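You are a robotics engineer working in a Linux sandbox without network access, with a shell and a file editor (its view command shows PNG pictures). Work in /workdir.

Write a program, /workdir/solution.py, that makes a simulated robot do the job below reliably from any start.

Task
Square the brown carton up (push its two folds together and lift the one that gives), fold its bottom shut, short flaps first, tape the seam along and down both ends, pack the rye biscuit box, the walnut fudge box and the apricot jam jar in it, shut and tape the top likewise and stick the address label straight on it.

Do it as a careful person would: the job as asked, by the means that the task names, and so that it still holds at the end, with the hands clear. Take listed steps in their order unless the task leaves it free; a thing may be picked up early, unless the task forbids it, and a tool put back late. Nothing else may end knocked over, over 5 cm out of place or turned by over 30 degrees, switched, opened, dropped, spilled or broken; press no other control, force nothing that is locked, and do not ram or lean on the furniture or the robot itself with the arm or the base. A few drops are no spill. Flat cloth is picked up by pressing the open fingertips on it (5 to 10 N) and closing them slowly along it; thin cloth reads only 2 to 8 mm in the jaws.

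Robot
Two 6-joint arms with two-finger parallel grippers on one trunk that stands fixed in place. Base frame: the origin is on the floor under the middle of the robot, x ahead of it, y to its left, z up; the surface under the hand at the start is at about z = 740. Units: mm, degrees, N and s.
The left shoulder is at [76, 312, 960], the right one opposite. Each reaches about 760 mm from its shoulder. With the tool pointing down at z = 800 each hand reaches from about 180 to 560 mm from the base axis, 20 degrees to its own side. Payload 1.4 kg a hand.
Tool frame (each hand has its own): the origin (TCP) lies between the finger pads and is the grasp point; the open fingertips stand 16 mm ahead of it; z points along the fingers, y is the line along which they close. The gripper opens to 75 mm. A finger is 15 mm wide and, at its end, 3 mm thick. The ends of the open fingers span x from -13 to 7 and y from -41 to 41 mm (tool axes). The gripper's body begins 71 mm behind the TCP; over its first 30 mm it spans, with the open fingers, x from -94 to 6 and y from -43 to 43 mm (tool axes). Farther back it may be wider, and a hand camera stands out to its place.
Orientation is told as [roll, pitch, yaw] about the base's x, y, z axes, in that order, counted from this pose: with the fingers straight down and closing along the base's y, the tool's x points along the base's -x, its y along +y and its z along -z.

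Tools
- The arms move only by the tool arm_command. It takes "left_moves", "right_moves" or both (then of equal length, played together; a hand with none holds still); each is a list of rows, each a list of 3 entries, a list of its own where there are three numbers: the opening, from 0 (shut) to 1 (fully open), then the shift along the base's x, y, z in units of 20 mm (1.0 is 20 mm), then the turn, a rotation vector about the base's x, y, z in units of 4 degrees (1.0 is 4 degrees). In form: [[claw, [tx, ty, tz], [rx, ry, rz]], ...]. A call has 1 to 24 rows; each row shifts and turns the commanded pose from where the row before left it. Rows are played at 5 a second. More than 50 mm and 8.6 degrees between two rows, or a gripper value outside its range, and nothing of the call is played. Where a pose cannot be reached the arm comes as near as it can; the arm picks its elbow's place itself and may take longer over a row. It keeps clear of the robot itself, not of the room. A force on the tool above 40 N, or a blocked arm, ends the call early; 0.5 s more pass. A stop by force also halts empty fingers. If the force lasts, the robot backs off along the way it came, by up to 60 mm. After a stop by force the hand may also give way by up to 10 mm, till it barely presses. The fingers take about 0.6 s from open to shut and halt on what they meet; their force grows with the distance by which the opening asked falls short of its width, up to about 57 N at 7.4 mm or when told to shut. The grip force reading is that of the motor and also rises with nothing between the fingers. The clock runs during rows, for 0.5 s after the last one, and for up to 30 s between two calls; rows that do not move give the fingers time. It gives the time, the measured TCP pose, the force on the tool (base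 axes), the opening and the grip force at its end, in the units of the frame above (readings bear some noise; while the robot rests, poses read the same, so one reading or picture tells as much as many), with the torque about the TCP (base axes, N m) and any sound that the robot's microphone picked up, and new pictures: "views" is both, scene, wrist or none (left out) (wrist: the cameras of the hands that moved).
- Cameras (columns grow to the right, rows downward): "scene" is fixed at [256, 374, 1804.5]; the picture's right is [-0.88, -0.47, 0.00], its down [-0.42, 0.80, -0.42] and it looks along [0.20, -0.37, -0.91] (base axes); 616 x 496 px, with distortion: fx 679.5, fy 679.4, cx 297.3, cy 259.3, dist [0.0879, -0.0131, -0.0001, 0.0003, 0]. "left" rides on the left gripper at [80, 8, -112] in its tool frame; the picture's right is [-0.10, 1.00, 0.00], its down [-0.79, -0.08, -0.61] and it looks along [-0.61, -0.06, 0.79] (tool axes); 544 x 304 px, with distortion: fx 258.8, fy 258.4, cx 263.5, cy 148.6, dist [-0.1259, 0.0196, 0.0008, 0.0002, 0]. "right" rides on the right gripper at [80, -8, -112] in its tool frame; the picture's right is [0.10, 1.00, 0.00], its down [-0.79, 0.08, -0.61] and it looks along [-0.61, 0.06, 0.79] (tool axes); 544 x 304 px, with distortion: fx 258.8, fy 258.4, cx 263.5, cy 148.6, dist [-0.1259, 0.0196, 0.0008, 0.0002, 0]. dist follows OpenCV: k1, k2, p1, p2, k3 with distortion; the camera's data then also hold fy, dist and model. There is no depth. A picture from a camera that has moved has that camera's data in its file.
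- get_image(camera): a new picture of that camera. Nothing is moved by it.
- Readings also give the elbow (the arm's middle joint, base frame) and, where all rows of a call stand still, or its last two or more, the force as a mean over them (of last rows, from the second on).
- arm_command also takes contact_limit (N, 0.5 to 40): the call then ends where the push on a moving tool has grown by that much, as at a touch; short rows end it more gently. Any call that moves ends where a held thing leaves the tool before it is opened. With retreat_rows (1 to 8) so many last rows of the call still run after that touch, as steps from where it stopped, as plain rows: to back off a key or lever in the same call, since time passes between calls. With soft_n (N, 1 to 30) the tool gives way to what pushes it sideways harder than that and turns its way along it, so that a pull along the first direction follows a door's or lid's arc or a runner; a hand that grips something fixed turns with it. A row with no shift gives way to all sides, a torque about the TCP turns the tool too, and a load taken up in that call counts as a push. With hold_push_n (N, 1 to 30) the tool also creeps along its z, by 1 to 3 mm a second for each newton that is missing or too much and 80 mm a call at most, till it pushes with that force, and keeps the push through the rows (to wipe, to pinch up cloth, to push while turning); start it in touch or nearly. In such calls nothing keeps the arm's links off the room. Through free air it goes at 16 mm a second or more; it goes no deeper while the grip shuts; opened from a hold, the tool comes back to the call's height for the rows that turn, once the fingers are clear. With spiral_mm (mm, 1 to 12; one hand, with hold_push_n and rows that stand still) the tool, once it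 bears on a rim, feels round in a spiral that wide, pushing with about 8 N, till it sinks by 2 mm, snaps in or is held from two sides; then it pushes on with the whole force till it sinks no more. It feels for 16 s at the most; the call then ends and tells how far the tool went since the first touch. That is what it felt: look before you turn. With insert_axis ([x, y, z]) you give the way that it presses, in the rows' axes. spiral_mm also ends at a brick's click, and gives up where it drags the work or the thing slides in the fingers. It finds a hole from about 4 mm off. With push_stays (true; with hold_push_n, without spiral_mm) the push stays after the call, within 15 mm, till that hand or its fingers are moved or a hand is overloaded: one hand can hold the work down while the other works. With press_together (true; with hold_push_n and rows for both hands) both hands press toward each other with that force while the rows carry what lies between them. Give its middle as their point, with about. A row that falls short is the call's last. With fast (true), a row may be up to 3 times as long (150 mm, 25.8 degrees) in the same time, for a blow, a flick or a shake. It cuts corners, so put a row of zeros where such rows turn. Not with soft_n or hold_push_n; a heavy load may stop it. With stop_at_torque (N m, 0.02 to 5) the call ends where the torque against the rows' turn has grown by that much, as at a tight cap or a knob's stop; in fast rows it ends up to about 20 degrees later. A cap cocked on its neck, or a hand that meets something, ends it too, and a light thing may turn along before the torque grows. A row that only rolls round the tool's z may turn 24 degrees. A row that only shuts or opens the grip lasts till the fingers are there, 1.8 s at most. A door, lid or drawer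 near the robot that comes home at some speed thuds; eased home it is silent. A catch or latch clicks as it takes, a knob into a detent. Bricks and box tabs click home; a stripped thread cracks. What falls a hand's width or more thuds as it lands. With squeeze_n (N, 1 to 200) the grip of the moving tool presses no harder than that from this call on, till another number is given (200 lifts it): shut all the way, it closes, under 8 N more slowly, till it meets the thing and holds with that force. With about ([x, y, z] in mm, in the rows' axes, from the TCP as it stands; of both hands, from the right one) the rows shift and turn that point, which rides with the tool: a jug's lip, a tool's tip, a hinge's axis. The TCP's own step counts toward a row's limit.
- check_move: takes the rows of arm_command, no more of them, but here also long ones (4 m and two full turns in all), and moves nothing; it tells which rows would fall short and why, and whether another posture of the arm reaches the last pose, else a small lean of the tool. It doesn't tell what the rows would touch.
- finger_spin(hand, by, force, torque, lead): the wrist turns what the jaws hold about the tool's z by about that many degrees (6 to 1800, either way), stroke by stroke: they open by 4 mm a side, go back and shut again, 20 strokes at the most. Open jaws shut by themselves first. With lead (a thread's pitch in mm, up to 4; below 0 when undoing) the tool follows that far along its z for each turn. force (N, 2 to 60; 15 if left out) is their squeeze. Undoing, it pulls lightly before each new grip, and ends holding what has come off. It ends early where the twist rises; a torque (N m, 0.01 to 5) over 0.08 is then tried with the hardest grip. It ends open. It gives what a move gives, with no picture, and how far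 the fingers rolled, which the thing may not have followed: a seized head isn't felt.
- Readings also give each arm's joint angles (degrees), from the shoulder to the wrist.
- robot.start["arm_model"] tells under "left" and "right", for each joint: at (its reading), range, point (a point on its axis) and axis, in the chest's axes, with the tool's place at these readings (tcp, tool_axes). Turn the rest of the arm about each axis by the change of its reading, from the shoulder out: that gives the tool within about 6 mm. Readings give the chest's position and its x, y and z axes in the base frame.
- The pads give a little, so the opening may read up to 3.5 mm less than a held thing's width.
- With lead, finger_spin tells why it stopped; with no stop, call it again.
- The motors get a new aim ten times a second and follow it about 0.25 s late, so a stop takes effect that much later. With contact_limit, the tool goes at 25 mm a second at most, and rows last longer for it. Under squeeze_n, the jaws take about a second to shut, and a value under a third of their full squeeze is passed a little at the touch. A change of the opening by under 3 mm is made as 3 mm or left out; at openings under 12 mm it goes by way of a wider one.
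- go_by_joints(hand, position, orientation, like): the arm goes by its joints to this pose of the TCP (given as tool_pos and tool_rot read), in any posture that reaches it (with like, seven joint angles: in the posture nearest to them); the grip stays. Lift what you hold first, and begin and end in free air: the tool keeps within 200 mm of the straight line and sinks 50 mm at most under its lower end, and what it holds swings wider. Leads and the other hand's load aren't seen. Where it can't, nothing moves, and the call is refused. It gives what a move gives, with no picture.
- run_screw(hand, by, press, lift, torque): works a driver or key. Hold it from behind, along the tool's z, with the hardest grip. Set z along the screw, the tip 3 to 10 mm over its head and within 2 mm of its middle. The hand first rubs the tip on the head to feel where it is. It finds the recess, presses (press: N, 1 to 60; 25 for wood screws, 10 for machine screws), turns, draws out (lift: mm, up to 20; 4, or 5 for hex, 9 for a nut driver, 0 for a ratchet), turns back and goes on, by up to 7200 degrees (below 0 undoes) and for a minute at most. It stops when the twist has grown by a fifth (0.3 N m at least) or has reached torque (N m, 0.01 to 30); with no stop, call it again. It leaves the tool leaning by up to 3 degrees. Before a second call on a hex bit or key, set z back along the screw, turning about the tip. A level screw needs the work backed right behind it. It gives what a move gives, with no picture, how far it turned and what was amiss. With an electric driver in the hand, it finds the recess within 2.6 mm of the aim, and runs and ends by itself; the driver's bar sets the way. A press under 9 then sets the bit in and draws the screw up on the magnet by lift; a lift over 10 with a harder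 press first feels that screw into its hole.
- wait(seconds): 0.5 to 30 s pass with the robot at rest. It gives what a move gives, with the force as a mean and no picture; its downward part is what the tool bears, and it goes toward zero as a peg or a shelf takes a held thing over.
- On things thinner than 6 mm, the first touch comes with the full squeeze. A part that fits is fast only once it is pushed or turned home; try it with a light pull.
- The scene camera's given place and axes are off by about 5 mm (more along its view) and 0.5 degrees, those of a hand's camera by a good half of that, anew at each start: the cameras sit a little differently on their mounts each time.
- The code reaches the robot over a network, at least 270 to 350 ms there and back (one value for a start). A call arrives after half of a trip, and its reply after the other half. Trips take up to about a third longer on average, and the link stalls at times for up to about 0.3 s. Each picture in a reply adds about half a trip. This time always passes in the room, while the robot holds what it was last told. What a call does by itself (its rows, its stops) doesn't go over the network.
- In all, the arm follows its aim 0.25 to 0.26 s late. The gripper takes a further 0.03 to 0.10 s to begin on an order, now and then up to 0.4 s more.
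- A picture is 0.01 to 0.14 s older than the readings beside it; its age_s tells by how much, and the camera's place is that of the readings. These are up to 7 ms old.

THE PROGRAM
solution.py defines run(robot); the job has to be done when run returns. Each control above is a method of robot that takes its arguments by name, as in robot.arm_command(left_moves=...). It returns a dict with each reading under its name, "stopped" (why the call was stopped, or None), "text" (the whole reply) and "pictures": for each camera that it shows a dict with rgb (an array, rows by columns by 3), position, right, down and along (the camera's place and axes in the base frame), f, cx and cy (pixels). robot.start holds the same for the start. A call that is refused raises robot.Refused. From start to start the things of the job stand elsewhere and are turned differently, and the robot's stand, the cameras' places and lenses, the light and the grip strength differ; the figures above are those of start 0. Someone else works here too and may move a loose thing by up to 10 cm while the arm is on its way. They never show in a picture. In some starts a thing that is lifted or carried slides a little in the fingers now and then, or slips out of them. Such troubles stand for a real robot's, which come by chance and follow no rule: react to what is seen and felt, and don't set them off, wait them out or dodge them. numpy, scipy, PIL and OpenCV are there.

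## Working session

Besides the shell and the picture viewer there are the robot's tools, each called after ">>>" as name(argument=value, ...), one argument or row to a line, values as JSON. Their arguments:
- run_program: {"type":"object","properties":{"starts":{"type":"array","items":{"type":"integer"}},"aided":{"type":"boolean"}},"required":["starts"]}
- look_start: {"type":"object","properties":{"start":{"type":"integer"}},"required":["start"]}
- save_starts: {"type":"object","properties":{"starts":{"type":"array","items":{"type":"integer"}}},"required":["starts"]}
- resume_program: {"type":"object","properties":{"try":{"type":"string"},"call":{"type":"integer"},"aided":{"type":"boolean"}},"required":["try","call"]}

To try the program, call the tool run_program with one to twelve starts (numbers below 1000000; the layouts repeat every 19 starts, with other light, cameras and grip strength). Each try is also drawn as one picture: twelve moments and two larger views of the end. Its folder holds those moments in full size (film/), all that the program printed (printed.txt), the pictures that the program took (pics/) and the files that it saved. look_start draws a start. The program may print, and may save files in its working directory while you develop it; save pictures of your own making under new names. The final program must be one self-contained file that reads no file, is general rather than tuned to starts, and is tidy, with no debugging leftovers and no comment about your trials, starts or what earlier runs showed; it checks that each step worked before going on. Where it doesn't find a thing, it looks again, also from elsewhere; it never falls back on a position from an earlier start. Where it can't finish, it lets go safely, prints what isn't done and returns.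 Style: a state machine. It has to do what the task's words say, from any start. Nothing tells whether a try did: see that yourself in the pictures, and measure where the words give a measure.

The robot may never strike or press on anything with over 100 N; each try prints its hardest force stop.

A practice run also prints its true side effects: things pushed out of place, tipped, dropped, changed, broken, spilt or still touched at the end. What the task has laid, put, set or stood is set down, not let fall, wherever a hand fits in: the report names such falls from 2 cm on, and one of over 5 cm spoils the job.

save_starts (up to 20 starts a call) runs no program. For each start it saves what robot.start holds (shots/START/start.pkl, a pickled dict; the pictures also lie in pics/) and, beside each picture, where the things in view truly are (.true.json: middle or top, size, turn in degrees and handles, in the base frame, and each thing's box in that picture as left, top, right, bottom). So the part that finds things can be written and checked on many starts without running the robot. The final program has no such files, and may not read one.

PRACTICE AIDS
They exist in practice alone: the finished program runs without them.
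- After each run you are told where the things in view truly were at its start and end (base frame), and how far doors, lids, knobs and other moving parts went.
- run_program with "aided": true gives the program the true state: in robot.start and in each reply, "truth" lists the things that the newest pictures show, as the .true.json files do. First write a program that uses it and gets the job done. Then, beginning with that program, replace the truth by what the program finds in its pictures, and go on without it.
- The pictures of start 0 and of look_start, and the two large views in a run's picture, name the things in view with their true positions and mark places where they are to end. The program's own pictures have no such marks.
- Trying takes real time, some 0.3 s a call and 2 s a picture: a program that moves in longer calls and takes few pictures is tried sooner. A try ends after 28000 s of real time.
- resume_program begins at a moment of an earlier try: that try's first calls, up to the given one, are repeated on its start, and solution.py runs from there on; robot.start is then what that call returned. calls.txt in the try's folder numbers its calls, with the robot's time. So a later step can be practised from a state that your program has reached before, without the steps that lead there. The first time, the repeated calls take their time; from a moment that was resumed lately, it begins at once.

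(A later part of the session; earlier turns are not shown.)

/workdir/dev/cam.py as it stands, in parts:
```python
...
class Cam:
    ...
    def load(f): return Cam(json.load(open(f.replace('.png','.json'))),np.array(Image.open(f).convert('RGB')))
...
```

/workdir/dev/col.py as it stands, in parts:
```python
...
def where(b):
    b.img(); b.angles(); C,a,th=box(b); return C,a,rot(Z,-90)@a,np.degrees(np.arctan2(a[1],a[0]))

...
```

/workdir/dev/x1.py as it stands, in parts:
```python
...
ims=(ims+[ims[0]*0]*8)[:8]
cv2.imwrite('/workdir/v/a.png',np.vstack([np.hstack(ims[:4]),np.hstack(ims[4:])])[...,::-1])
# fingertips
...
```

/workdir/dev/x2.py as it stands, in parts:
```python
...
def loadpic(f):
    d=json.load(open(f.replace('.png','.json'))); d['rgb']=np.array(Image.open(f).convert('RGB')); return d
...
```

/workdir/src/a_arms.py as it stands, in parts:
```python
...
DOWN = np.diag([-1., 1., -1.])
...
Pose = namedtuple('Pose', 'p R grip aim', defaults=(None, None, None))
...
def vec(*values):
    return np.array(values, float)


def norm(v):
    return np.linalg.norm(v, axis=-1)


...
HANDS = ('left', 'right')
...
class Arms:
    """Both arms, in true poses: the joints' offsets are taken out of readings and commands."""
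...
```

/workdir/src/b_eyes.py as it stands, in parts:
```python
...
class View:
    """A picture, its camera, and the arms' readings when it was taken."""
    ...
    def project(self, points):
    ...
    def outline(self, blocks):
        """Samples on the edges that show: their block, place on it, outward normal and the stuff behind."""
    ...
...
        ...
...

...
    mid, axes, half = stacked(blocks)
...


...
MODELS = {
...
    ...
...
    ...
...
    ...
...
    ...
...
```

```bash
        owner, along, place = samples[:, 0].astype(int), samples[:, 1].astype(int), samples[:, 2:]
        points = points_on(blocks, owner, place)
        uv, depth = self.project(points), norm(points - self.eye)
        tangent = self.project(points + stacked(blocks)[1][owner, :, along]) - uv
        keep = self.inside(uv, 3) & (norm(tangent) * depth / self.K[0, 0] > .3)
        owner, place, uv, depth, tangent = (a[keep] for a in (owner, place, uv, depth, tangent))
        if not len(owner):
            return owner, place, uv, owner
        normal = tangent[:, ::-1] * (1, -1) / norm(tangent)[:, None]
        everything = blocks + self.hidden
        (a, depth_a, face_a), (b, depth_b, face_b) = (
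            self.cast(self.rays(uv + s * .25 * normal), everything) for s in (-1, 1))
        flip = depth_b < depth_a
        normal[flip] *= -1
        a, b = np.where(flip, b, a), np.where(flip, a, b)
        stuffs = np.array([each.stuff for each in everything] + [''])
        mine = ((a == owner) | (b == owner)) & (np.abs(np.minimum(depth_a, depth_b) - depth) < 4)
        shows = (np.abs(depth_a - depth_b) > 3) | (np.abs((face_a * face_b).sum(1)) < .8) | (stuffs[a] != stuffs[b])
        keep = mine & shows & (stuffs[a] == stuffs[owner])
        return owner[keep], place[keep], normal[keep], stuffs[b][keep]

    def evidence(self, uv, normal, inner, outer, reach):
        """For each sample and half pixel along its normal: how much an edge of its kind shows there."""
        steps = np.arange(-reach - 3, reach + 3.1, .5)[None, :, None]
        tangent = normal[:, ::-1] * (1, -1)
        lines = [uv[:, None] + steps * normal[:, None] + k * tangent[:, None] for k in (-2, 0, 2)]

        def read(image):
            return sum(self.sample(image, line) for line in lines) / 3

        colour = read(self.colour)
        slope = np.sqrt(((colour[:, 8:-4] - colour[:, 4:-8]) ** 2 * (1, 1.5, .7)).sum(-1))
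        peak = ramp(slope / (cv2.dilate(slope, np.ones((1, 7), np.uint8)) + 1e-6), .75, 1)
        edge = peak * slope ** 2 / (slope ** 2 + .11 ** 2)
        for stuff in set(inner):
            like = read(self.like(stuff))
            within, beyond = np.maximum(like[:, 1:-11], like[:, 3:-9]), like[:, 12:]
            fits = np.where((outer == stuff)[:, None], .6 * np.maximum(beyond, .4), 1 - .8 * beyond)
            edge = np.where((inner == stuff)[:, None], edge * within * fits, edge)
        return edge * self.inside(lines[1][:, 6:-6], 2)


def points_on(blocks, owner, place):
    mid, axes, half = stacked(blocks)
    return mid[owner] + np.einsum('nij,nj->ni', axes[owner], place * half[owner])


def fit_edges(view, model, mean, cov, random):
    """Fits the edges of model(x) to the picture, from many starts and from coarse to fine.

    Gives x, its covariance, and for each edge sample its block and whether it was found.
    """
    root, size = np.linalg.cholesky(cov), len(mean)
    best = np.zeros(size)
    for stage in range(3):
        x = mean + root @ best
        blocks = model(x)
        owner, place, normal, outer = view.outline(blocks)
        if not len(owner):
            return mean, cov, owner, owner > 0
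        uv = view.project(points_on(blocks, owner, place))
        nudged = [view.project(points_on(model(x + .01 * column), owner, place)) for column in root.T]
        slopes = np.clip(np.column_stack([((near - uv) * normal).sum(1) * 100 for near in nudged]), -99, 99)
        spread = np.percentile(norm(slopes), 80)
        reach = int(np.clip(spread * .6 / stage, 5, 14) if stage else np.clip(2.5 * spread, 6, 60))
        edge = view.evidence(uv, normal, np.array([b.stuff for b in blocks])[owner], outer, reach)
        steps, each = np.arange(-reach, reach + .1, .5), np.arange(len(owner))
        tries = best + np.vstack([np.zeros(size), random.normal(size=(40, size)) * (.2 / stage if stage else 1)])

        def under(table, shifts):
            column = np.clip(np.rint((shifts + reach) * 2).astype(int), 0, len(steps) - 1)
            return table[each, column] * (np.abs(shifts) <= reach)

        for blur in [s for s in (9, 6, 4, 4, 2.5, 2.5, 1.6, 1.6, 1, 1, 1) if s <= reach / 2.5]:
            mass, moment = (gaussian_filter1d(e, 2 * blur, mode='constant') * blur * 2.1 for e in (edge, edge * steps))
            shifts = (tries - best) @ slopes.T
            near = under(mass, shifts)
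            weight = near / (near + .3) / (2.5 * max(blur / 2, 1)) ** 2
            information = (slopes.T * weight[:, None]) @ slopes + np.eye(size)
            pull = (weight * (under(moment / (mass + 1e-6), shifts) - shifts)) @ slopes - tries
            tries = tries + np.linalg.solve(information, pull[..., None])[..., 0]
        near = under(mass, (tries - best) @ slopes.T)
        winner = np.argmax(np.log(np.minimum(near, 1) + .3).sum(1) / 3 - (tries ** 2).sum(1) / 2)
        best = tries[winner]
    return mean + root @ best, root @ np.linalg.inv(information[winner]) @ root.T, owner, near[winner] > .3


def looking(hand, eye, target, roll):
    """The tool pose that puts the hand's camera at eye, looking at target."""
    side = SIDE[hand]
    camera = frame(vec(-.61, -.06 * side, .79), x=vec(-.1 * side, 1, 0))
    along = unit(target - eye)
    R = rot(along, roll) @ frame(along, x=np.cross(along, Z + .01 * X)) @ camera.T
    return Pose(eye - R @ vec(80, 8 * side, -112), R)


# ---------------------------------------------------------------- what is in the room

LONG, WIDE, FLAP = 101., 77., 75.  # from the carton's middle to its hinges; the flaps' length
RIM = {'bottom': 922., 'top': 848.}  # height of the long hinges with that end up
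GOODS = {'rye biscuit box': (115, 55, 40), 'walnut fudge box': (105, 52, 36), 'apricot jam jar': (54, 54, 50)}
RYE, FUDGE, JAR = GOODS
ROLLER = vec(141.5, -50.5, 0)  # from the middle of the gun
GUN = drum((38, 8, 2), 54.5, 50, 'roll') + [block((-83, -17, 0), (139, 22, 30), 'red')]
LABEL = vec(0, -30, 75)  # from the foot of the feeder


def standing(blocks):
    return lambda x, y, yaw: moved(blocks, vec(x, y, TABLE), rot(Z, yaw))


def carton(skew, upper, lower):
    """Walls and flaps about the carton's middle, in the axes: near end, left side, up.

    The flaps come in the order near, far, left, right; None leaves them out.
    """
    across = vec(sin(skew), cos(skew), 0)
    blocks = []
    walls = ((X * LONG, across * WIDE, 4), (-X * LONG, across * WIDE, 4),
             (across * WIDE, X * LONG, 0), (-across * WIDE, X * LONG, 0))
    for i, (mid, half, lower_by) in enumerate(walls):
        out = np.cross(unit(half), Z)
        out *= np.sign(out @ mid)
        height = 53 - lower_by
        blocks.append(sheet(mid - half - Z * height, 2 * half, Z * 2 * height))
        for up, angles in ((Z, upper), (-Z, lower)):
            if angles is not None:
                along = half - unit(half) * 2
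                blocks.append(sheet(mid - along + up * height, 2 * along,
                                    FLAP * (up * cos(angles[i]) - out * sin(angles[i]))))
    return blocks


def seam_axes(seam):
    return np.column_stack([heading(seam), heading(seam - 90), Z])


def lying_carton(x, y, yaw, angle, flap):
    axes = np.column_stack([heading(yaw + 180), Z, heading(yaw - 90)])
    middle = vec(x, y, TABLE + 1) + axes @ vec(-cos(angle), sin(angle), 0) * WIDE
    return moved(carton(angle - 90, (0, 0, flap, 0), (0, 0, 0, 0)), middle, axes)


def upright_carton(end):
    legs = (0, 0, 0, 0) if end == 'bottom' else None
    return lambda x, y, seam, skew, *flaps: moved(
        carton(skew, flaps, legs), vec(x, y, RIM[end] - 53), seam_axes(seam))


MODELS = {
    'flat carton': standing([block((75, 0, 10), (352, 256, 3.5), 'card'), block((75, 0, 2), (350, 256, 3.5), 'card')]),
    'lying carton': lying_carton,
    'bottom': upright_carton('bottom'),
    'top': upright_carton('top'),
    RYE: standing([block((0, 0, 20), GOODS[RYE], 'blue')]),
    FUDGE: standing([block((0, 0, 18), GOODS[FUDGE], 'yellow')]),
    JAR: standing(drum((0, 0, 25), 26.5, 50, 'jar')),
    'feeder': standing([block((0, 4, 37), (120, 110, 74), 'dark'), block(LABEL, (70, 105, .4), 'white')]),
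    'gun': standing(moved(GUN, Z * 29, np.eye(3))),
}
# For the search from above: the turns to try, and patches (stuff, height, middle, size, weight of the rim round it).
PATTERNS = {
    'flat carton': (range(-140, -39, 5), [('card', 10, (75, 0), (350, 256), 1)]),
    RYE: (range(-180, 0, 10), [('blue', 30, (0, 0), (118, 60), .5), ('white', 40, (0, 0), (90, 36), .3)]),
    FUDGE: (range(-180, 0, 10), [('yellow', 28, (0, 0), (108, 57), .5), ('white', 36, (0, 0), (82, 34), .3)]),
    JAR: ([0], [('jar', 40, (0, 0), (46, 46), 1.5)]),
    'feeder': (range(-140, -39, 10), [('dark', 65, (0, 4), (120, 110), .5), ('white', 75, (0, -20), (64, 80), 1)]),
    'gun': (range(-60, 61, 6), [('roll', 45, (38, 8), (96, 96), .5), ('red', 56, (38, 8), (52, 52), .5),
                                ('red', 35, (-83, -17), (139, 24), .5)]),
}


def search(view, name, covers=()):
    """The places at which the picture looks most like that thing, best first."""
    yaws, patches = PATTERNS[name]
    plans = [view.plan(view.like(stuff), TABLE + height, covers) for stuff, height, *_ in patches]
    half = int(max(norm(np.abs(mid) + vec(*size) / 2) for *_, mid, size, _ in patches) / PLAN_STEP) + 8
    grid = np.moveaxis(np.mgrid[-half:half + 1, -half:half + 1], 0, -1) * PLAN_STEP
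    scores = []
    for yaw in yaws:
        score = 1
        for (like, valid), (*_, mid, size, rim_weight) in zip(plans, patches):
            out = (np.abs(grid @ rot(Z, yaw)[:2, :2] - mid) - vec(*size) / 2).max(-1)
            within, rim = out < 0, (out > 5) & (out < 20)
            kernel = within / within.sum() - rim_weight * rim / rim.sum()
            match = cv2.filter2D(like * valid, -1, kernel.astype(np.float32), borderType=cv2.BORDER_CONSTANT)
            score = score * np.maximum(match, 0) ** (1 / len(patches))
        scores.append(score)
    best, which = np.max(scores, 0), np.argmax(scores, 0)
    places = []
    for _ in range(3):
        i, j = np.unravel_index(best.argmax(), best.shape)
        if best[i, j] > .2:
            places.append(vec(*(PLAN_CORNER + vec(i, j) * PLAN_STEP), yaws[which[i, j]]))
        cv2.circle(best, (int(j), int(i)), 14, 0, -1)
    return places


class World:
    """One Gaussian belief about the errors of the cameras and joints and about where the things are."""

    def __init__(self, arms):
        self.arms = arms
        self.random = np.random.default_rng(0)
        self.mean, self.cov, self.slots = np.zeros(0), np.zeros((0, 0)), {}
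        self.things, self.fixed, self.whites = [], [], {}
        self.put('scene', np.zeros(6), (5, 5, 8, .5, .5, .5))
        for hand in HANDS:
            self.put(hand, (0, 0, -.3, 1.2, 0, 0), (1.1, .5, .5, 1.2, 1.6, 3.5))
            self.put(hand + ' camera', np.zeros(6), (2.5, 2.5, 4, .3, .3, .3))

    def __getitem__(self, name):
        return self.mean[self.slots[name]]

    def spread(self, name):
        return np.sqrt(np.diag(self.cov)[self.slots[name]])

    def put(self, name, value, spread):
        if name not in self.slots:
            self.slots[name] = np.arange(len(value)) + len(self.mean)
            self.mean, self.cov = np.pad(self.mean, (0, len(value))), np.pad(self.cov, (0, len(value)))
        slot = self.slots[name]
        self.mean[slot] = value
        self.cov[slot, :] = self.cov[:, slot] = 0
        self.cov[slot, slot] = np.square(spread)
        if name in MODELS and name not in self.things:
            self.things.append(name)

    def forget(self, *names):
        self.things = [name for name in self.things if name not in names]

    def blocks(self, *but):
        return self.fixed + [b for name in self.things if name not in but for b in MODELS[name](*self[name])]

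    def shoot(self, camera):
        picture = self.arms.robot.get_image(camera=camera)['pictures'][camera]
        return View(camera, picture, {hand: self.arms.reading(hand) for hand in HANDS})

    def aim(self, view):
        """Sets the view's camera right; gives how its shift and turn depend on the belief."""
        camera, slopes = view.camera, np.zeros((6, len(self.mean)))
        view.hands = {hand: offset_pose(hand, reading, self[hand])._replace(grip=reading.grip)
                      for hand, reading in view.readings.items()}
        view.hidden = [b for hand in HANDS if hand != camera for b in arm_blocks(hand, view.hands[hand], 14)]
        view.eye, view.R = view.told[:2]
        mount = camera
        if camera in HANDS:
            mount, read, true = camera + ' camera', view.readings[camera], view.hands[camera]
            change = true.R @ read.R.T
            view.eye, view.R = true.p + change @ (view.eye - read.p), change @ view.R
            view.hidden += arm_blocks(camera, true, 6)[:11]
            points, axes = (part[0] for part in chain(camera, solve(camera, true.p, true.R)[0])[2:])
            slopes[:, self.slots[camera]] = np.vstack([np.radians(np.cross(axes, view.eye - points)).T, axes.T])
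        slopes[:, self.slots[mount]] = np.kron(np.eye(2), view.R)
        view.eye, view.R = view.eye + view.R @ self[mount][:3], view.R @ turn(self[mount][3:])
        return slopes

    def update(self, slopes, cov, change, cov_after):
        gain = self.cov @ slopes.T @ np.linalg.inv(cov)
        self.mean = self.mean + gain @ change
        self.cov = self.cov - gain @ (cov - cov_after) @ gain.T

    def observe(self, view, names, trial=False, model=None):
        """Refines the belief by the things' edges; gives for each how many were found, and of how many."""
        slopes = np.vstack([self.aim(view)] + [np.eye(len(self.mean))[self.slots[name]] for name in names])
        view.hidden += self.blocks(*names)
        mean = np.concatenate([np.zeros(6)] + [self[name] for name in names])
        play = (.5, .02) if view.camera == 'scene' else (.8, .25)
        cov = slopes @ self.cov @ slopes.T + np.diag(np.r_[np.repeat(play, 3) ** 2, np.full(len(mean) - 6, 1e-6)])
        cuts = np.cumsum([6] + [len(self.slots[name]) for name in names])

        def parts(x):
            return [(model or MODELS[name])(*x[a:b]) for name, a, b in zip(names, cuts, cuts[1:])]

        def seen(x):
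            back = turn(-x[3:6])
            return moved(sum(parts(x), []), view.eye - back @ (view.eye + x[:3]), back)

        x, cov_after, owner, found = fit_edges(view, seen, mean, cov, self.random)
        if not trial:
            self.update(slopes, cov, x - mean, cov_after)
        whose = np.repeat(np.arange(len(names)), [len(part) for part in parts(x)])[owner]
        return {name: (int(found[whose == i].sum()), int((whose == i).sum())) for i, name in enumerate(names)}

    def locate(self, view, name, spread=(10, 10, 6)):
        """Looks for a thing on the table, where it was and wherever it seems to be; tells whether it was found."""
        self.aim(view)
        known = name in self.things
        before = (self[name], self.spread(name)) if known else None
        best = (12, None)
        for place in ([self[name]] if known else []) + search(view, name, self.blocks(name)):
            self.put(name, place, spread)
            found, count = self.observe(view, [name], trial=True)[name]
            if found > .3 * count and found > best[0] * 1.1:
                best = (found, place)
        if best[1] is not None:
            self.put(name, best[1], spread)
            self.observe(view, [name])
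        elif known:
            self.put(name, *before)
        else:
            self.forget(name)
        return best[1] is not None

    def measure_fingertips(self, hand, views):
        """Finds how the camera sits on the hand from where the open fingertips show."""
        view, slot = views[0], self.slots[hand + ' camera']
        lightest = np.max([v.colour[..., 0] for v in views], 0)
        for tip in FINGERTIPS:
            slopes = self.aim(view)
            slopes[:, self.slots[hand]] = 0
            point = view.hands[hand].p + view.hands[hand].R @ tip
            uv = view.project(point)
            u, v = np.rint(uv).astype(int) - 16
            window = np.exp(lightest[v:v + 32, u:u + 32])
            low, high = np.percentile(window, (3, 70))
            dark = window < (low + high) / 2
            rows = np.nonzero(dark.sum(1) >= 2)[0]
            if high < 1.6 * low or not 0 < rows[0] < 28:
                continue
            shown = vec(u + np.nonzero(dark[rows[0] + 1])[0].mean(), v + rows[0])
            motions = np.vstack([-np.eye(3), -np.radians(np.cross(np.eye(3), point - view.eye))])
            slopes = (view.project(point + motions) - uv).T @ slopes
            cov = slopes @ self.cov @ slopes.T + .7 * np.eye(2)
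            self.update(slopes, cov, shown - uv, np.zeros((2, 2)))

    def settle(self):
        """Hands the joints' offsets to the arms, and takes the cameras as known from now on."""
        for name in ['scene', *HANDS, *(hand + ' camera' for hand in HANDS)]:
            self.put(name, self[name], 1e-3)
        self.arms.offsets = {hand: self[hand] for hand in HANDS}


E
cd /workdir; cat > dev/x2.py <<'E'
import sys,pickle,time,numpy as np
exec(open('/workdir/src/a_arms.py').read()+open('/workdir/src/b_eyes.py').read())
np.set_printoptions(precision=1,suppress=True,linewidth=200)
class R_: pass
N={'flat carton':'brown carton','feeder':'label feeder','gun':'red tape gun',RYE:RYE,FUDGE:FUDGE,JAR:JAR}
import glob,json
from PIL import Image
def loadpic(f):
    d=json.load(open(f.replace('.png','.json'))); d['rgb']=np.array(Image.open(f).convert('RGB')); return d
for run in ('086_start7','086_start2'):
  for pick in (slice(0,5),slice(5,10),slice(0,16)):
    out,T=pickle.load(open(f'/workdir/runs/{run}/cal.pkl','rb')); r=R_(); r.start=pickle.load(open('/workdir/shots/7/start.pkl','rb')); A=Arms(r); W=World(A); t0=time.time()
    park={'left':Pose(vec(330,540,960),DOWN,1),'right':Pose(vec(330,-540,960),DOWN,1)}
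    v=View('scene',loadpic(sorted(glob.glob(f'/workdir/runs/{run}/pics/*scene.png'))[-1]),park)
    f=[W.locate(v,n,(20,20,8)) for n in N]
    for h in HANDS:
        Vs=[View(h,o['pic'],{**park,h:Pose(o['p'],o['R'],1)}) for o in out if o['h']==h][pick]; W.measure_fingertips(h,Vs)
        for v in Vs:
            W.observe(v,list(W.things))
            for n in N:
                if n not in W.things: W.locate(v,n,(20,20,8))
    print(run,f,'%.1fs'%(time.time()-t0))
    for k in W.slots: print('  ',k,W[k]-(vec(*T[N[k]]['centre'][:2],T[N[k]]['yaw']) if k in N else 0),W.spread(k))
E
timeout 500 python3 dev/x2.py
```

```text
086_start7 [True, True, True, False, True, False] 3.2s
   scene [ 0.8  3.3 -6.8 -0.8  0.1 -0.4] [4.1 4.2 2.4 0.2 0.2 0.3]
   left [-0.6  0.1 -0.3  2.5 -0.6 -6.1] [0.3 0.3 0.4 0.4 0.2 0.5]
   left camera [-0.3  2.9  2.4 -0.1  0.1  0.2] [0.7 0.7 1.1 0.2 0.2 0.2]
   right [ 1.  -0.1 -0.1  1.4  1.5  1.1] [0.3 0.3 0.4 0.4 0.3 0.6]
   right camera [-0.6 -0.8 -1.4 -0.2  0.   0.1] [0.7 0.7 1.1 0.2 0.2 0.2]
   flat carton [-7.9  1.7  0.2] [1.6 1.8 0.3]
   feeder [-8.4 -1.8 -0.6] [2.1 2.1 0.5]
   gun [-9.5 -0.2  1.3] [2.8 2.3 0.6]
   rye biscuit box [-5.1  4.6 -1.5] [2.5 2.1 1.2]
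   walnut fudge box [235.2  52.8 -62.8] [3.5 3.6 4.3]
   apricot jam jar [-5.6  2.8 92. ] [3.1 3.  6.5]
086_start7 [True, True, True, False, True, False] 3.4s
   scene [ 1.6  2.2 -5.6 -0.7  0.2 -0.7] [4.1 4.2 2.4 0.2 0.2 0.3]
   left [-0.4  0.1 -0.4  2.3 -0.9 -5.3] [0.3 0.3 0.4 0.3 0.2 0.5]
   left camera [-2.   2.8  1.  -0.3  0.3  0.3] [0.7 0.6 1.1 0.2 0.2 0.2]
   right [ 0.6 -0.1 -0.1  1.1  1.9  0.4] [0.3 0.3 0.4 0.4 0.2 0.5]
   right camera [-0.7 -1.6 -1.3 -0.3  0.1  0.1] [0.7 0.7 1.1 0.2 0.2 0.2]
   flat carton [-5.7 -0.8  0.4] [1.5 1.7 0.3]
   feeder [-4.4 -3.5 -0.1] [2.  2.1 0.4]
   gun [-5.5 -2.4  2. ] [2.5 2.  0.5]
   rye biscuit box [-8.6  2.9  0.3] [2.  1.9 1.1]
   walnut fudge box [234.6  52.7 -60.9] [3.9 4.3 5.1]
   apricot jam jar [-197.    14.1   91.1] [2.9 2.8 5.9]
086_start7 [True, True, True, False, True, False] 4.8s
   scene [ 0.8  3.1 -6.5 -0.8  0.  -1. ] [4.  4.2 2.3 0.2 0.2 0.2]
   left [-0.8  0.1 -0.2  2.6 -1.  -5.8] [0.2 0.2 0.3 0.2 0.1 0.4]
   left camera [-0.6  2.6  2.  -0.3  0.3  0.2] [0.6 0.5 0.9 0.1 0.2 0.2]
   right [ 1.  -0.1 -0.2  0.9  1.9  0.5] [0.2 0.2 0.3 0.2 0.1 0.4]
   right camera [-1.3 -1.6 -0.5 -0.5  0.4  0. ] [0.6 0.5 0.8 0.1 0.2 0.2]
   flat carton [-8.1  3.1  0.8] [1.  1.1 0.2]
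   feeder [-4.9  1.1  0.2] [1.2 1.4 0.3]
   gun [-4.5  1.7  2.4] [1.6 1.4 0.3]
   rye biscuit box [-9.   6.  -0.4] [1.3 1.3 0.7]
   walnut fudge box [231.7  55.6 -62.7] [2.9 3.  4.1]
   apricot jam jar [-8.3  6.4 94.5] [1.4 1.6 4.5]
086_start2 [True, True, False, True, True, False] 5.0s
   scene [ 3.2  1.  -8.  -0.2  0.2 -0. ] [4.5 4.6 3.1 0.2 0.2 0.3]
   left [-1.1 -0.1 -0.3  1.7  0.7  0. ] [0.3 0.3 0.4 0.4 0.3 0.5]
   left camera [-0.9 -0.7  0.9 -0.1  0.2  0.1] [0.8 0.7 1.1 0.2 0.3 0.2]
   right [-0.3  0.6 -0.2  1.4 -1.1  4.9] [0.3 0.3 0.4 0.4 0.2 0.5]
   right camera [ 1.5 -2.8 -0.6 -0.5 -0.2  0. ] [0.7 0.6 1.1 0.2 0.2 0.2]
   flat carton [-7.   7.6 -0.1] [1.8 1.8 0.3]
   feeder [-6.7  5.2 -0.1] [2.1 2.4 0.5]
   gun [-9.3  6.7  1.1] [2.6 2.1 0.4]
   rye biscuit box [-2.9 11.4 -0.6] [2.7 2.3 0.8]
   walnut fudge box [  -2.6   13.6 -180.5] [2.8 2.2 0.9]
   apricot jam jar [ -45. -640.   90.] [20. 20.  8.]
086_start2 [True, True, False, True, True, False] 5.9s
   scene [ 4.7  1.5 -8.6 -0.3  0.3 -0.5] [4.5 4.6 3.2 0.2 0.2 0.3]
   left [-0.5 -0.  -0.2  1.3  0.3  0.7] [0.4 0.3 0.4 0.3 0.2 0.5]
   left camera [-0.4 -0.6  0.6 -0.1  0.1  0.1] [0.7 0.6 1.  0.2 0.2 0.2]
   right [-0.7  0.3  0.   1.3 -1.   4.5] [0.4 0.3 0.4 0.5 0.3 0.6]
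   right camera [ 0.8 -1.3 -1.2  0.   0.1  0.1] [0.8 0.7 1.1 0.2 0.3 0.2]
   flat carton [-5.5  1.9  0.4] [1.7 2.5 0.3]
   feeder [-3.6  0.1 -0.4] [2.1 2.9 0.5]
   gun [-12.  21.   0.] [20. 20.  8.]
   rye biscuit box [-5.1  5.3 -0.8] [2.2 2.7 0.7]
   walnut fudge box [  -5.6    6.3 -180.1] [2.3 2.8 0.8]
   apricot jam jar [-249. -704.   90.] [20. 20.  8.]
086_start2 [True, True, False, True, True, False] 10.1s
   scene [ 3.8  1.3 -8.3 -0.3  0.3 -0.3] [4.5 4.5 3.  0.2 0.2 0.2]
   left [-0.7 -0.2  0.   1.4  0.4  0.5] [0.2 0.2 0.3 0.3 0.1 0.4]
   left camera [-1.5 -0.9  0.8 -0.2  0.4  0.2] [0.6 0.5 0.9 0.1 0.2 0.2]
   right [-0.7  0.6 -0.2  1.5 -1.4  4.5] [0.2 0.2 0.3 0.3 0.1 0.4]
   right camera [ 2.5 -1.9 -1.1 -0.3 -0.5 -0.2] [0.6 0.5 0.9 0.1 0.2 0.2]
   flat carton [-6.8  4.8  0.2] [1.  1.2 0.2]
   feeder [-5.6  2.8 -0.1] [1.1 1.6 0.3]
   gun [-7.1  3.3  1.2] [1.5 1.5 0.3]
   rye biscuit box [-4.2  8.2 -0.5] [1.5 1.5 0.5]
   walnut fudge box [  -4.6    9.9 -180.3] [1.6 1.5 0.6]
   apricot jam jar [ 6.5  6.1 91.1] [2.2 2.3 6.8]
```

```bash
cd /workdir; for r in 012 019 020 032 033 034 038; do echo "## $r"; cut -c1-170 runs/${r}_start7/printed.txt | grep -v "^{" | head -32; done
```

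```text
## 012
[2]  |l (359,89,762) e(0,-1,6) F(-1,1,11) g0 |r (359,-190,767) e(0,0,6) F(1,0,15) g0
[3]  |l (342,76,762) e(7,16,5) F(4,5,15) g0 |r (353,-202,766) e(18,18,5) F(3,5,16) g0
     bbf=0 btf=0 bw=178 fbf=0 ftf=0 lbf=0 ltf=0 lw=2 (344,11,742,-88,0)
[7]  |l (329,129,759) e(0,-2,4) F(-2,0,6) g0 |r (329,-258,764) e(0,-1,1) F(-3,1,2) g0
[9] (10, 2) |l (330,116,758) e(-2,13,-8) F(-2,9,1) g0 |r (326,-242,766) e(-2,-17,-8) F(1,-9,0) g0
     bbf=0 btf=0 bw=178 fbf=0 ftf=0 lbf=0 ltf=0 lw=2 (345,13,742,-89,0)
[11] (6, 22) |l (330,118,757) e(-1,8,-4) F(2,4,1) g0 |r (326,-236,813) e(-2,-14,-7) F(0,-7,0) g0
     bbf=0 btf=0 bw=178 fbf=0 ftf=0 lbf=0 ltf=0 lw=2 (345,15,755,-89,8)
[13] (2, 60) |l (329,125,755) e(0,7,-2) F(-1,7,8) g0 |r (319,-205,872) e(-10,-37,-11) F(-2,-13,3) g0
     bbf=0 btf=0 bw=134 fbf=0 ftf=0 lbf=0 ltf=0 lw=46 rbf=0 rtf=-0 (346,21,745,-90,2)
[15] (1, 90) |l (329,126,755) e(0,6,-1) F(3,7,9) g0 |r (323,-85,909) e(-6,10,13) F(-1,-2,15) g0
     bbf=0 bw=88 fbf=0 ftf=0 lbf=0 ltf=0 lw=92 rbf=0 rtf=-0 rw=92 (347,20,743,-89,1)
[17] (0, 100) |l (330,126,755) e(1,4,0) F(2,9,4) g0 |r (320,-61,906) e(-9,10,16) F(-2,-4,18) g0
     bbf=0 btf=0 bw=76 fbf=0 lbf=0 ltf=9 lw=104 rbf=0 rtf=-0 rw=104 (347,11,743,-91,1)
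    100 released bbf=0 btf=-0 bw=132 fbf=0 ftf=0 lbf=0 ltf=2 lw=48 rbf=0 rtf=-0 (349,12,742,-90,0)
    10 s bbf=0 btf=-0 bw=132 fbf=0 ftf=0 lbf=0 ltf=2 lw=48 rbf=0 rtf=-0 (349,12,742,-90,0)
## 019
[6]  |l (338,7,760) e(-2,3,-1) F(-2,2,-1) g0 |r (339,-199,907) e(-1,-1,0) F(2,0,0) g44
     bbf=0 btf=-0 bw=96 fbf=0 lbf=0 ltf=2 lw=84 rbf=0 rw=84 (349,-98,742,-90,0)
[8]  |l (338,6,760) e(-2,3,-1) F(-2,3,1) g0 |r (338,-176,906) e(-2,-3,1) F(-2,-3,2) g44
     bbf=0 btf=-0 bw=87 fbf=0 lbf=0 ltf=2 lw=93 rbf=0 rw=93 (349,-98,742,-90,0)
[10]  |l (339,7,760) e(-1,3,-1) F(-1,5,1) g0 |r (338,-172,903) e(-2,1,7) F(2,-4,14) g45
     bbf=0 btf=-0 bw=85 fbf=0 lbf=0 ltf=6 lw=95 rbf=0 rw=95 (350,-98,742,-91,0)
    left away bbf=0 btf=-0 bw=83 fbf=0 lbf=0 ltf=1 lw=97 rbf=0 rw=97 (350,-98,742,-91,0)
[15] 130 |r (339,-105,870) e(-1,6,6) F(-2,1,3) g44
     bbf=0 btf=-0 bw=50 fbf=0 lbf=0 ltf=1 lw=130 rbf=0 rw=130 (350,-98,742,-91,0)
    back bbf=0 btf=-0 bw=78 fbf=0 lbf=0 ltf=1 lw=102 rbf=0 rtf=-0 rw=102 (350,-98,742,-91,0)
    back bbf=0 btf=-0 bw=106 fbf=0 ftf=0 lbf=0 lw=74 rbf=0 rw=74 (350,-98,742,-91,0)
[22] 140 |r (338,-93,858) e(-2,4,14) F(1,-8,22) g44
     bbf=0 btf=-0 bw=45 fbf=0 lbf=0 ltf=1 lw=135 rbf=0 rw=135 (349,-96,742,-91,0)
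    back bbf=0 btf=-0 bw=77 fbf=0 lbf=0 ltf=1 lw=103 rbf=0 rtf=-0 rw=103 (349,-96,742,-91,0)
    back bbf=0 btf=-0 bw=99 fbf=0 lbf=0 lw=81 rbf=0 rtf=-0 rw=81 (349,-96,742,-91,0)
[29] 150 |r (334,-70,850) e(-6,19,26) F(-1,-10,29) g44
     bbf=0 btf=-0 bw=45 fbf=0 ftf=0 lbf=-0 lw=135 rbf=0 rtf=-0 rw=135 (346,-61,742,-91,0)
    back bbf=0 btf=-0 bw=77 fbf=0 lbf=-0 ltf=1 lw=103 rbf=0 rtf=-0 rw=103 (346,-89,742,-91,0)
    back bbf=0 btf=-0 bw=89 fbf=0 lw=91 rbf=0 rtf=-0 rw=91 (346,-89,742,-91,0)
## 020
     bbf=0 btf=-0 bw=83 fbf=0 lbf=0 ltf=1 lw=97 rbf=0 rw=97 (350,-98,742,-91,0)
[3] 0 |r (339,-106,859) e(-1,-2,4) F(0,-10,19) g44
     bbf=0 btf=-0 bw=45 fbf=0 lbf=0 ltf=1 lw=135 rbf=0 rw=135 (351,-111,742,-91,0)
    back bbf=0 btf=-0 bw=101 fbf=0 lbf=0 lw=79 rbf=0 rtf=-0 rw=79 (351,-110,742,-91,0)
    5 s bbf=0 btf=-0 bw=101 fbf=0 lbf=0 lw=79 rbf=0 rtf=-0 rw=79 (351,-110,742,-91,0)
[11] 0 |r (340,-106,860) e(0,1,2) F(-2,-4,12) g44
     bbf=0 btf=-0 bw=45 fbf=0 lbf=0 ltf=1 lw=135 rbf=0 rw=135 (351,-110,742,-91,0)
    back bbf=0 btf=-0 bw=102 fbf=0 lbf=0 lw=78 rbf=0 rtf=-0 rw=78 (351,-110,742,-91,0)
    5 s bbf=0 btf=-0 bw=102 fbf=0 lbf=0 lw=78 rbf=0 rtf=-0 rw=78 (351,-110,742,-91,0)
[19] 20 |r (340,-106,860) e(0,1,2) F(-2,-4,12) g44
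     bbf=0 btf=-0 bw=45 fbf=0 lbf=0 ltf=1 lw=135 rbf=0 rw=135 (351,-110,742,-91,0)
    back bbf=0 btf=-0 bw=102 fbf=0 lbf=-0 lw=78 rbf=0 rtf=-0 rw=78 (351,-109,742,-91,0)
    5 s bbf=0 btf=-0 bw=102 fbf=0 lbf=-0 lw=78 rbf=0 rtf=-0 rw=78 (351,-109,742,-91,0)
[28] 0 |r (341,-108,861) e(1,0,1) F(0,0,6) g44
     bbf=0 btf=-0 bw=45 fbf=0 lbf=-0 ltf=1 lw=135 rbf=0 rw=135 (351,-111,742,-91,0)
    back bbf=0 btf=-0 bw=102 fbf=0 lbf=-0 lw=78 rbf=0 rtf=0 rw=78 (351,-111,742,-91,0)
    5 s bbf=0 btf=-0 bw=102 fbf=0 ftf=0 lw=78 rbf=0 rtf=-0 rw=78 (351,-111,742,-91,0)
## 032
[0]  |l (343,277,900) e(0,0,0) F(0,0,0) g0 |r (340,-243,901) e(0,0,0) F(1,-2,9) g44
     bbf=0 btf=-0 bw=101 fbf=0 ftf=0 lbf=0 lw=79 rbf=0 rtf=-0 rw=79 (351,-110,742,-91,0)
     bbf=0 btf=-0 bw=109 fbf=0 ftf=0 lbf=0 ltf=1 lw=71 rbf=0 rtf=-0 rw=71 (356,-86,742,-93,0)
     bbf=-0 btf=-0 bw=109 fbf=0 ftf=0 lbf=0 ltf=1 lw=71 rbf=0 rtf=-0 rw=71 (357,-87,750,-93,4)
[12]  |l (343,277,900) e(0,0,0) F(1,0,0) g0 |r (268,-145,930) e(7,-6,0) F(0,-2,2) g3
     bbf=-32 btf=-0 bw=111 fbf=0 ftf=4 lbf=0 ltf=0 lw=69 rbf=0 rtf=0 rw=69 (371,-78,746,-92,4)
     bbf=-31 btf=-0 bw=111 fbf=0 lbf=0 ltf=0 lw=69 rbf=0 rtf=0 rw=69 (338,-56,786,-91,23)
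     bbf=-15 btf=-0 bw=107 fbf=0 lbf=0 ltf=0 lw=73 rbf=0 rtf=0 rw=73 (257,-49,856,-89,51)
[17]  |l (343,277,900) e(0,0,0) F(1,0,1) g0 |r (312,-106,1052) e(0,-6,-6) F(-2,-3,-3) g3
## 033
     bbf=-15 btf=-0 bw=107 fbf=0 lbf=0 ltf=0 lw=73 rbf=0 rtf=0 rw=73 (270,-101,858,-45,56)
[364.0, -65.0, 986.0]
[391.6 -58.4 979.5] [ 41.7  10.1  85.1  66.8  89.  -93.2]
     bbf=-7 btf=-0 bw=106 fbf=0 lbf=0 ltf=0 lw=74 rbf=0 rtf=0 rw=74 (281,-91,855,-46,65)
[387.0, -41.0, 968.0]
[420.3 -29.7 972.3] [ 42.1  23.2  68.7  73.1  89.3 -92.8]
     bbf=-2 btf=-0 bw=105 fbf=0 lbf=0 ltf=0 lw=75 rbf=0 rtf=0 rw=75 (295,-77,864,-46,73)
[411.0, -14.0, 959.0]
[447.7  -2.3 958.2] [ 42.4  38.5  47.4  82.1  89.5 -92.5]
     bbf=3 btf=-0 bw=105 fbf=0 lbf=0 ltf=0 lw=75 rbf=0 rtf=0 rw=75 (312,-62,869,-45,82)
[437.0, 10.0, 943.0]
[472.9  22.9 937.6] None
  LIMIT right [457.7   7.7 995.5] [-10.7   0.  135. ] [ 42.6  51.4  27.4  90.6  89.6 -92.4]
## 034
     bbf=13 btf=-0 bw=105 fbf=0 lbf=0 ltf=0 lw=75 rbf=-1 rtf=0 rw=75 (323,-50,871,-45,89)
[454.0, 28.0, 928.0]
     bbf=2 btf=-0 bw=104 fbf=0 lbf=0 ltf=0 lw=76 rbf=-1 rtf=0 rw=76 (316,-56,869,-45,90)
     bbf=2 btf=-0 bw=104 fbf=0 lbf=0 ltf=0 lw=76 rbf=-1 rtf=0 rw=76 (316,-56,869,-45,90)
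     bbf=2 bw=104 fbf=0 lbf=0 ltf=0 lw=76 rbf=-1 rw=76 (316,-56,869,-45,90)
front {'name': 'brown carton front bottom flap', 'centre': [316.0, -56.0, 960.0], 'handles': [[293.0, -33.0, 990.0]], 'moves': 'turns', 'axis': [-0.7, 0.71, 0.0], 'pivot'
back {'name': 'brown carton back bottom flap', 'centre': [446.0, 24.0, 960.0], 'handles': [[468.0, 0.0, 990.0]], 'moves': 'turns', 'axis': [0.7, -0.71, 0.0], 'pivot': [44
left {'name': 'brown carton left bottom flap', 'centre': [310.0, 57.0, 956.0], 'handles': [[330.0, 69.0, 986.0]], 'moves': 'turns', 'axis': [0.85, 0.52, 0.0], 'pivot': [3
right {'name': 'brown carton right bottom flap', 'centre': [453.0, -89.0, 956.0], 'handles': [[433.0, -102.0, 986.0]], 'moves': 'turns', 'axis': [-0.85, -0.52, 0.0], 'piv
## 038
     bbf=12 btf=-0 bw=83 fbf=0 lbf=0 ltf=0 lw=97 rbf=0 rtf=0 rw=97 (264,-23,874,-89,89)
     bbf=18 btf=8 bw=95 fbf=0 lbf=0 ltf=0 lw=85 rbf=0 rtf=0 rw=85 (280,9,876,-90,92)
     bbf=1 bw=96 fbf=0 lbf=0 ltf=0 lw=84 rbf=0 rw=84 (267,9,869,-89,90)
[342.8   2.9 922. ] [-0.  1. -0.] 84.4
left 0 [ 15.6  -1.1 111.   51.3  42.8 -65.1]
left 60 [ 29.6   5.1 106.4  45.4  56.4 -52.3]
left 125 [ 40.8  20.7  96.   53.2  78.9 -47.2]
right 0 [ 16.3   1.2 108.6  52.8  42.3 -67. ]
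right 60 [ 30.1   6.8 104.3  46.6  55.8 -54. ]
right 125 [ 41.2  21.9  94.3  54.   78.6 -48.8]
     bbf=1 btf=1 bw=96 fbf=0 lbf=0 ltf=0 lw=84 rbf=0 rtf=0 rw=84 (267,9,869,-89,90)
[14] 15 |l (337,113,984) e(-4,6,-2) F(-2,3,0) g75 |r (345,-108,983) e(0,-6,-3) F(-2,-3,1) g75
     bbf=1 btf=1 bw=96 fbf=0 lbf=7 ltf=0 lw=84 rbf=7 rtf=0 rw=84 (267,5,869,-86,90)
[16] 30 |l (338,102,979) e(-3,10,-4) F(-1,6,2) g75 |r (345,-98,978) e(0,-11,-5) F(-3,-6,0) g75
     bbf=0 bw=98 fbf=-0 ftf=1 lbf=18 ltf=0 lw=82 rbf=14 rtf=0 rw=82 (269,5,869,-83,90)
[18] 60 |l (332,87,960) e(-9,20,-6) F(-3,11,5) g75 |r (352,-79,964) e(8,-17,-2) F(1,-13,11) g74
     bbf=-16 btf=-1 bw=126 fbf=-13 ftf=0 lbf=24 ltf=0 lw=54 rbf=28 rtf=0 rw=54 (268,9,869,-61,90)
[20] 90 |l (326,78,945) e(-16,25,6) F(0,15,28) g75 |r (360,-65,950) e(16,-17,11) F(-5,-13,26) g74
     bbf=-31 btf=2 bw=130 fbf=-23 ftf=-2 lbf=34 ltf=0 lw=50 rbf=43 rtf=0 rw=50 (269,8,869,-56,90)
  [22] note ['right hand out of reach, approached as far as the arm can: row 4 (row 4: the arm would meet the other arm; short by 5.0 mm and 2.0 degrees)']
[22] 110 |l (328,85,936) e(-14,32,16) F(2,14,34) g74 |r (364,-64,943) e(0,0,0) F(-3,-12,29) g74
     bbf=-31 btf=7 bw=130 fbf=-27 ftf=-7 lbf=38 ltf=0 lw=50 rbf=43 rtf=-2 rw=50 (274,11,868,-56,90)
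  [24] note ['right hand out of reach, approached as far as the arm can: row 1 (row 1: the arm would meet the other arm; short by 9.0 mm and 2.0 degrees)']
[24] 125 |l (328,86,934) e(-14,30,29) F(3,14,31) g75 |r (365,-64,943) e(0,0,0) F(-4,-12,29) g74
     bbf=-31 btf=7 bw=130 fbf=-27 ftf=-7 lbf=34 ltf=0 lw=50 rbf=43 rtf=-2 rw=50 (274,11,868,-56,90)
  [26] note ['right hand out of reach, approached as far as the arm can: row 1 (row 1: the arm would meet the other arm; short by 22.0 mm and 4.0 degrees)']
     bbf=-14 bw=112 fbf=-12 ftf=0 lbf=18 ltf=0 lw=68 rbf=22 rtf=-1 rw=68 (253,-2,871,-74,91)
```

```bash
cd /workdir; cat > dev/x3.py <<'E'
exec(open('/workdir/dev/x2.py').read().split('for run in')[0])
import collections
acc=collections.defaultdict(list)
for run in ('086_start7','086_start2'):
    out,T=pickle.load(open(f'/workdir/runs/{run}/cal.pkl','rb')); r=R_(); r.start=pickle.load(open('/workdir/shots/7/start.pkl','rb')); A=Arms(r); W=World(A); t0=time.time()
    park={'left':Pose(vec(330,540,960),DOWN,1),'right':Pose(vec(330,-540,960),DOWN,1)}
    for k in N: W.put(k,vec(*T[N[k]]['centre'][:2],T[N[k]]['yaw']),(.3,.3,.3))
    Vs=[View('scene',loadpic(sorted(glob.glob(f'/workdir/runs/{run}/pics/*scene.png'))[-1]),park)]
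    for h in HANDS:
        V=[View(h,o['pic'],{**park,h:Pose(o['p'],o['R'],1)}) for o in out if o['h']==h]; W.measure_fingertips(h,V); Vs+=V; print(h,W[h+' camera'])
    for v in Vs: W.observe(v,list(N))
    for k in list(W.slots)[:5]: print('  ',k,W[k])
    ims=[]
    for v in Vs:
        W.aim(v); B=[];nm=[]
        for k in N: b=MODELS[k](*W[k]); B+=b; nm+=[(k,i if len(b)<3 else i//6) for i in range(len(b))]
        own,pl,n,outer=v.outline(B); P=points_on(B,own,pl); uv=v.project(P); E=v.evidence(uv,n,np.array([b.stuff for b in B])[own],outer,6); d=np.arange(-6,6.1,.5)
        for o,p,e,q in zip(own,pl,E,P):
            if e.max()>.4: acc[(v.camera=='scene',nm[o],tuple(np.where(np.abs(p)==1,p,0).astype(int).tolist()) if nm[o][0] in('flat carton','feeder') else 0)].append((e*d).sum()/e.sum()*norm(q-v.eye)/v.K[0,0])
        im=cv2.resize(v.rgb,None,fx=2,fy=2,interpolation=cv2.INTER_CUBIC)
        for p in uv: cv2.circle(im,tuple(int(x) for x in np.rint(p*2+.5)),1,(0,255,0),-1)
        ims.append(im[:400,140:940])
for k in sorted(acc,key=str):
    if len(acc[k])>15: print(k,len(acc[k]),'%.1f +- %.1f'%(np.median(acc[k]),np.std(acc[k])))
cv2.imwrite('/workdir/v/a.png',np.vstack([np.hstack([ims[i],ims[i+1]]) for i in (1,5,17,21)])[...,::-1])
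E
timeout 500 python3 dev/x3.py
```

```text
left [-0.1  3.1  1.7 -0.1 -0.   0.1]
right [-0.5 -0.5 -1.5  0.  -0.  -0. ]
   scene [ 0.3  1.8  0.9 -0.5  0.1 -0.6]
   left [-0.6  0.6 -1.3  2.2 -0.8 -6. ]
   left camera [-1.3  2.4  4.5 -0.2  0.4  0.4]
   right [ 0.7  0.2 -0.5  0.4  2.3  0.3]
   right camera [-1.5 -1.5  1.  -0.4  0.4  0.1]
left [-0.6 -0.5  0.8  0.  -0.   0. ]
right [ 1.3 -1.6 -1.2  0.1  0.1  0. ]
   scene [ 3.5  0.4 -2.3 -0.3  0.6 -0.5]
   left [-0.1  0.1 -0.5  0.8  0.3  1.1]
   left camera [-1.1 -0.9  2.9 -0.1  0.3  0.1]
   right [-1.3  0.5 -0.1  0.8 -0.9  3.8]
   right camera [ 2.9 -2.2 -0.  -0.3 -0.6 -0.3]
(False, ('apricot jam jar', 0), 0) 215 -1.9 +- 3.0
(False, ('feeder', 0), (-1, -1, 0)) 60 -1.6 +- 2.7
(False, ('feeder', 0), (-1, 0, -1)) 127 -1.0 +- 3.6
(False, ('feeder', 0), (-1, 0, 1)) 165 -0.3 +- 2.6
(False, ('feeder', 0), (-1, 1, 0)) 53 -1.0 +- 4.8
(False, ('feeder', 0), (0, -1, -1)) 30 0.1 +- 3.9
(False, ('feeder', 0), (0, -1, 1)) 27 -1.0 +- 1.9
(False, ('feeder', 0), (0, 1, 1)) 167 -0.5 +- 2.1
(False, ('feeder', 0), (1, -1, 0)) 21 -3.2 +- 2.4
(False, ('feeder', 0), (1, 0, 1)) 83 -1.5 +- 2.4
(False, ('feeder', 1), (-1, 0, -1)) 204 0.4 +- 1.7
(False, ('feeder', 1), (-1, 0, 1)) 191 0.3 +- 1.6
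(False, ('feeder', 1), (0, -1, -1)) 154 0.0 +- 1.4
(False, ('feeder', 1), (0, -1, 1)) 141 -0.0 +- 2.0
(False, ('feeder', 1), (0, 1, -1)) 70 1.6 +- 1.3
(False, ('feeder', 1), (0, 1, 1)) 102 1.1 +- 1.2
(False, ('feeder', 1), (1, 0, -1)) 106 1.1 +- 1.3
(False, ('feeder', 1), (1, 0, 1)) 114 0.7 +- 1.4
(False, ('flat carton', 0), (-1, 0, -1)) 112 0.0 +- 3.0
(False, ('flat carton', 0), (-1, 0, 1)) 531 -4.4 +- 3.6
(False, ('flat carton', 0), (0, -1, -1)) 36 1.0 +- 1.8
(False, ('flat carton', 0), (0, -1, 1)) 413 0.3 +- 3.4
(False, ('flat carton', 0), (0, 1, 1)) 719 -0.3 +- 2.7
(False, ('flat carton', 0), (1, 0, -1)) 170 -0.6 +- 2.6
(False, ('flat carton', 0), (1, 0, 1)) 343 -2.6 +- 3.4
(False, ('flat carton', 1), (-1, 0, -1)) 172 0.7 +- 2.7
(False, ('flat carton', 1), (0, -1, -1)) 85 1.2 +- 1.4
(False, ('flat carton', 1), (0, -1, 1)) 34 -0.0 +- 1.3
(False, ('flat carton', 1), (1, 0, -1)) 224 -2.4 +- 2.4
(False, ('gun', 0), 0) 295 -1.0 +- 3.4
(False, ('gun', 1), 0) 406 -1.7 +- 3.1
(False, ('rye biscuit box', 0), 0) 562 -1.1 +- 3.1
(False, ('walnut fudge box', 0), 0) 591 -1.3 +- 2.7
(True, ('apricot jam jar', 0), 0) 27 -1.1 +- 4.8
(True, ('feeder', 0), (0, 1, 1)) 18 -0.1 +- 0.7
(True, ('feeder', 1), (-1, 0, -1)) 16 0.5 +- 0.4
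(True, ('feeder', 1), (-1, 0, 1)) 16 0.6 +- 0.4
(True, ('feeder', 1), (1, 0, -1)) 16 1.1 +- 0.5
(True, ('feeder', 1), (1, 0, 1)) 16 1.1 +- 0.4
(True, ('flat carton', 0), (-1, 0, -1)) 21 -2.2 +- 2.3
(True, ('flat carton', 0), (-1, 0, 1)) 39 -2.4 +- 2.4
(True, ('flat carton', 0), (0, 1, 1)) 48 0.8 +- 1.4
(True, ('flat carton', 0), (1, 0, -1)) 18 -3.6 +- 2.3
(True, ('flat carton', 0), (1, 0, 1)) 39 -3.3 +- 2.2
(True, ('flat carton', 1), (0, -1, -1)) 48 -0.7 +- 1.0
(True, ('gun', 0), 0) 47 -1.9 +- 2.3
(True, ('gun', 1), 0) 48 -2.5 +- 2.5
(True, ('rye biscuit box', 0), 0) 53 -1.7 +- 4.4
(True, ('walnut fudge box', 0), 0) 54 -0.8 +- 3.7
```

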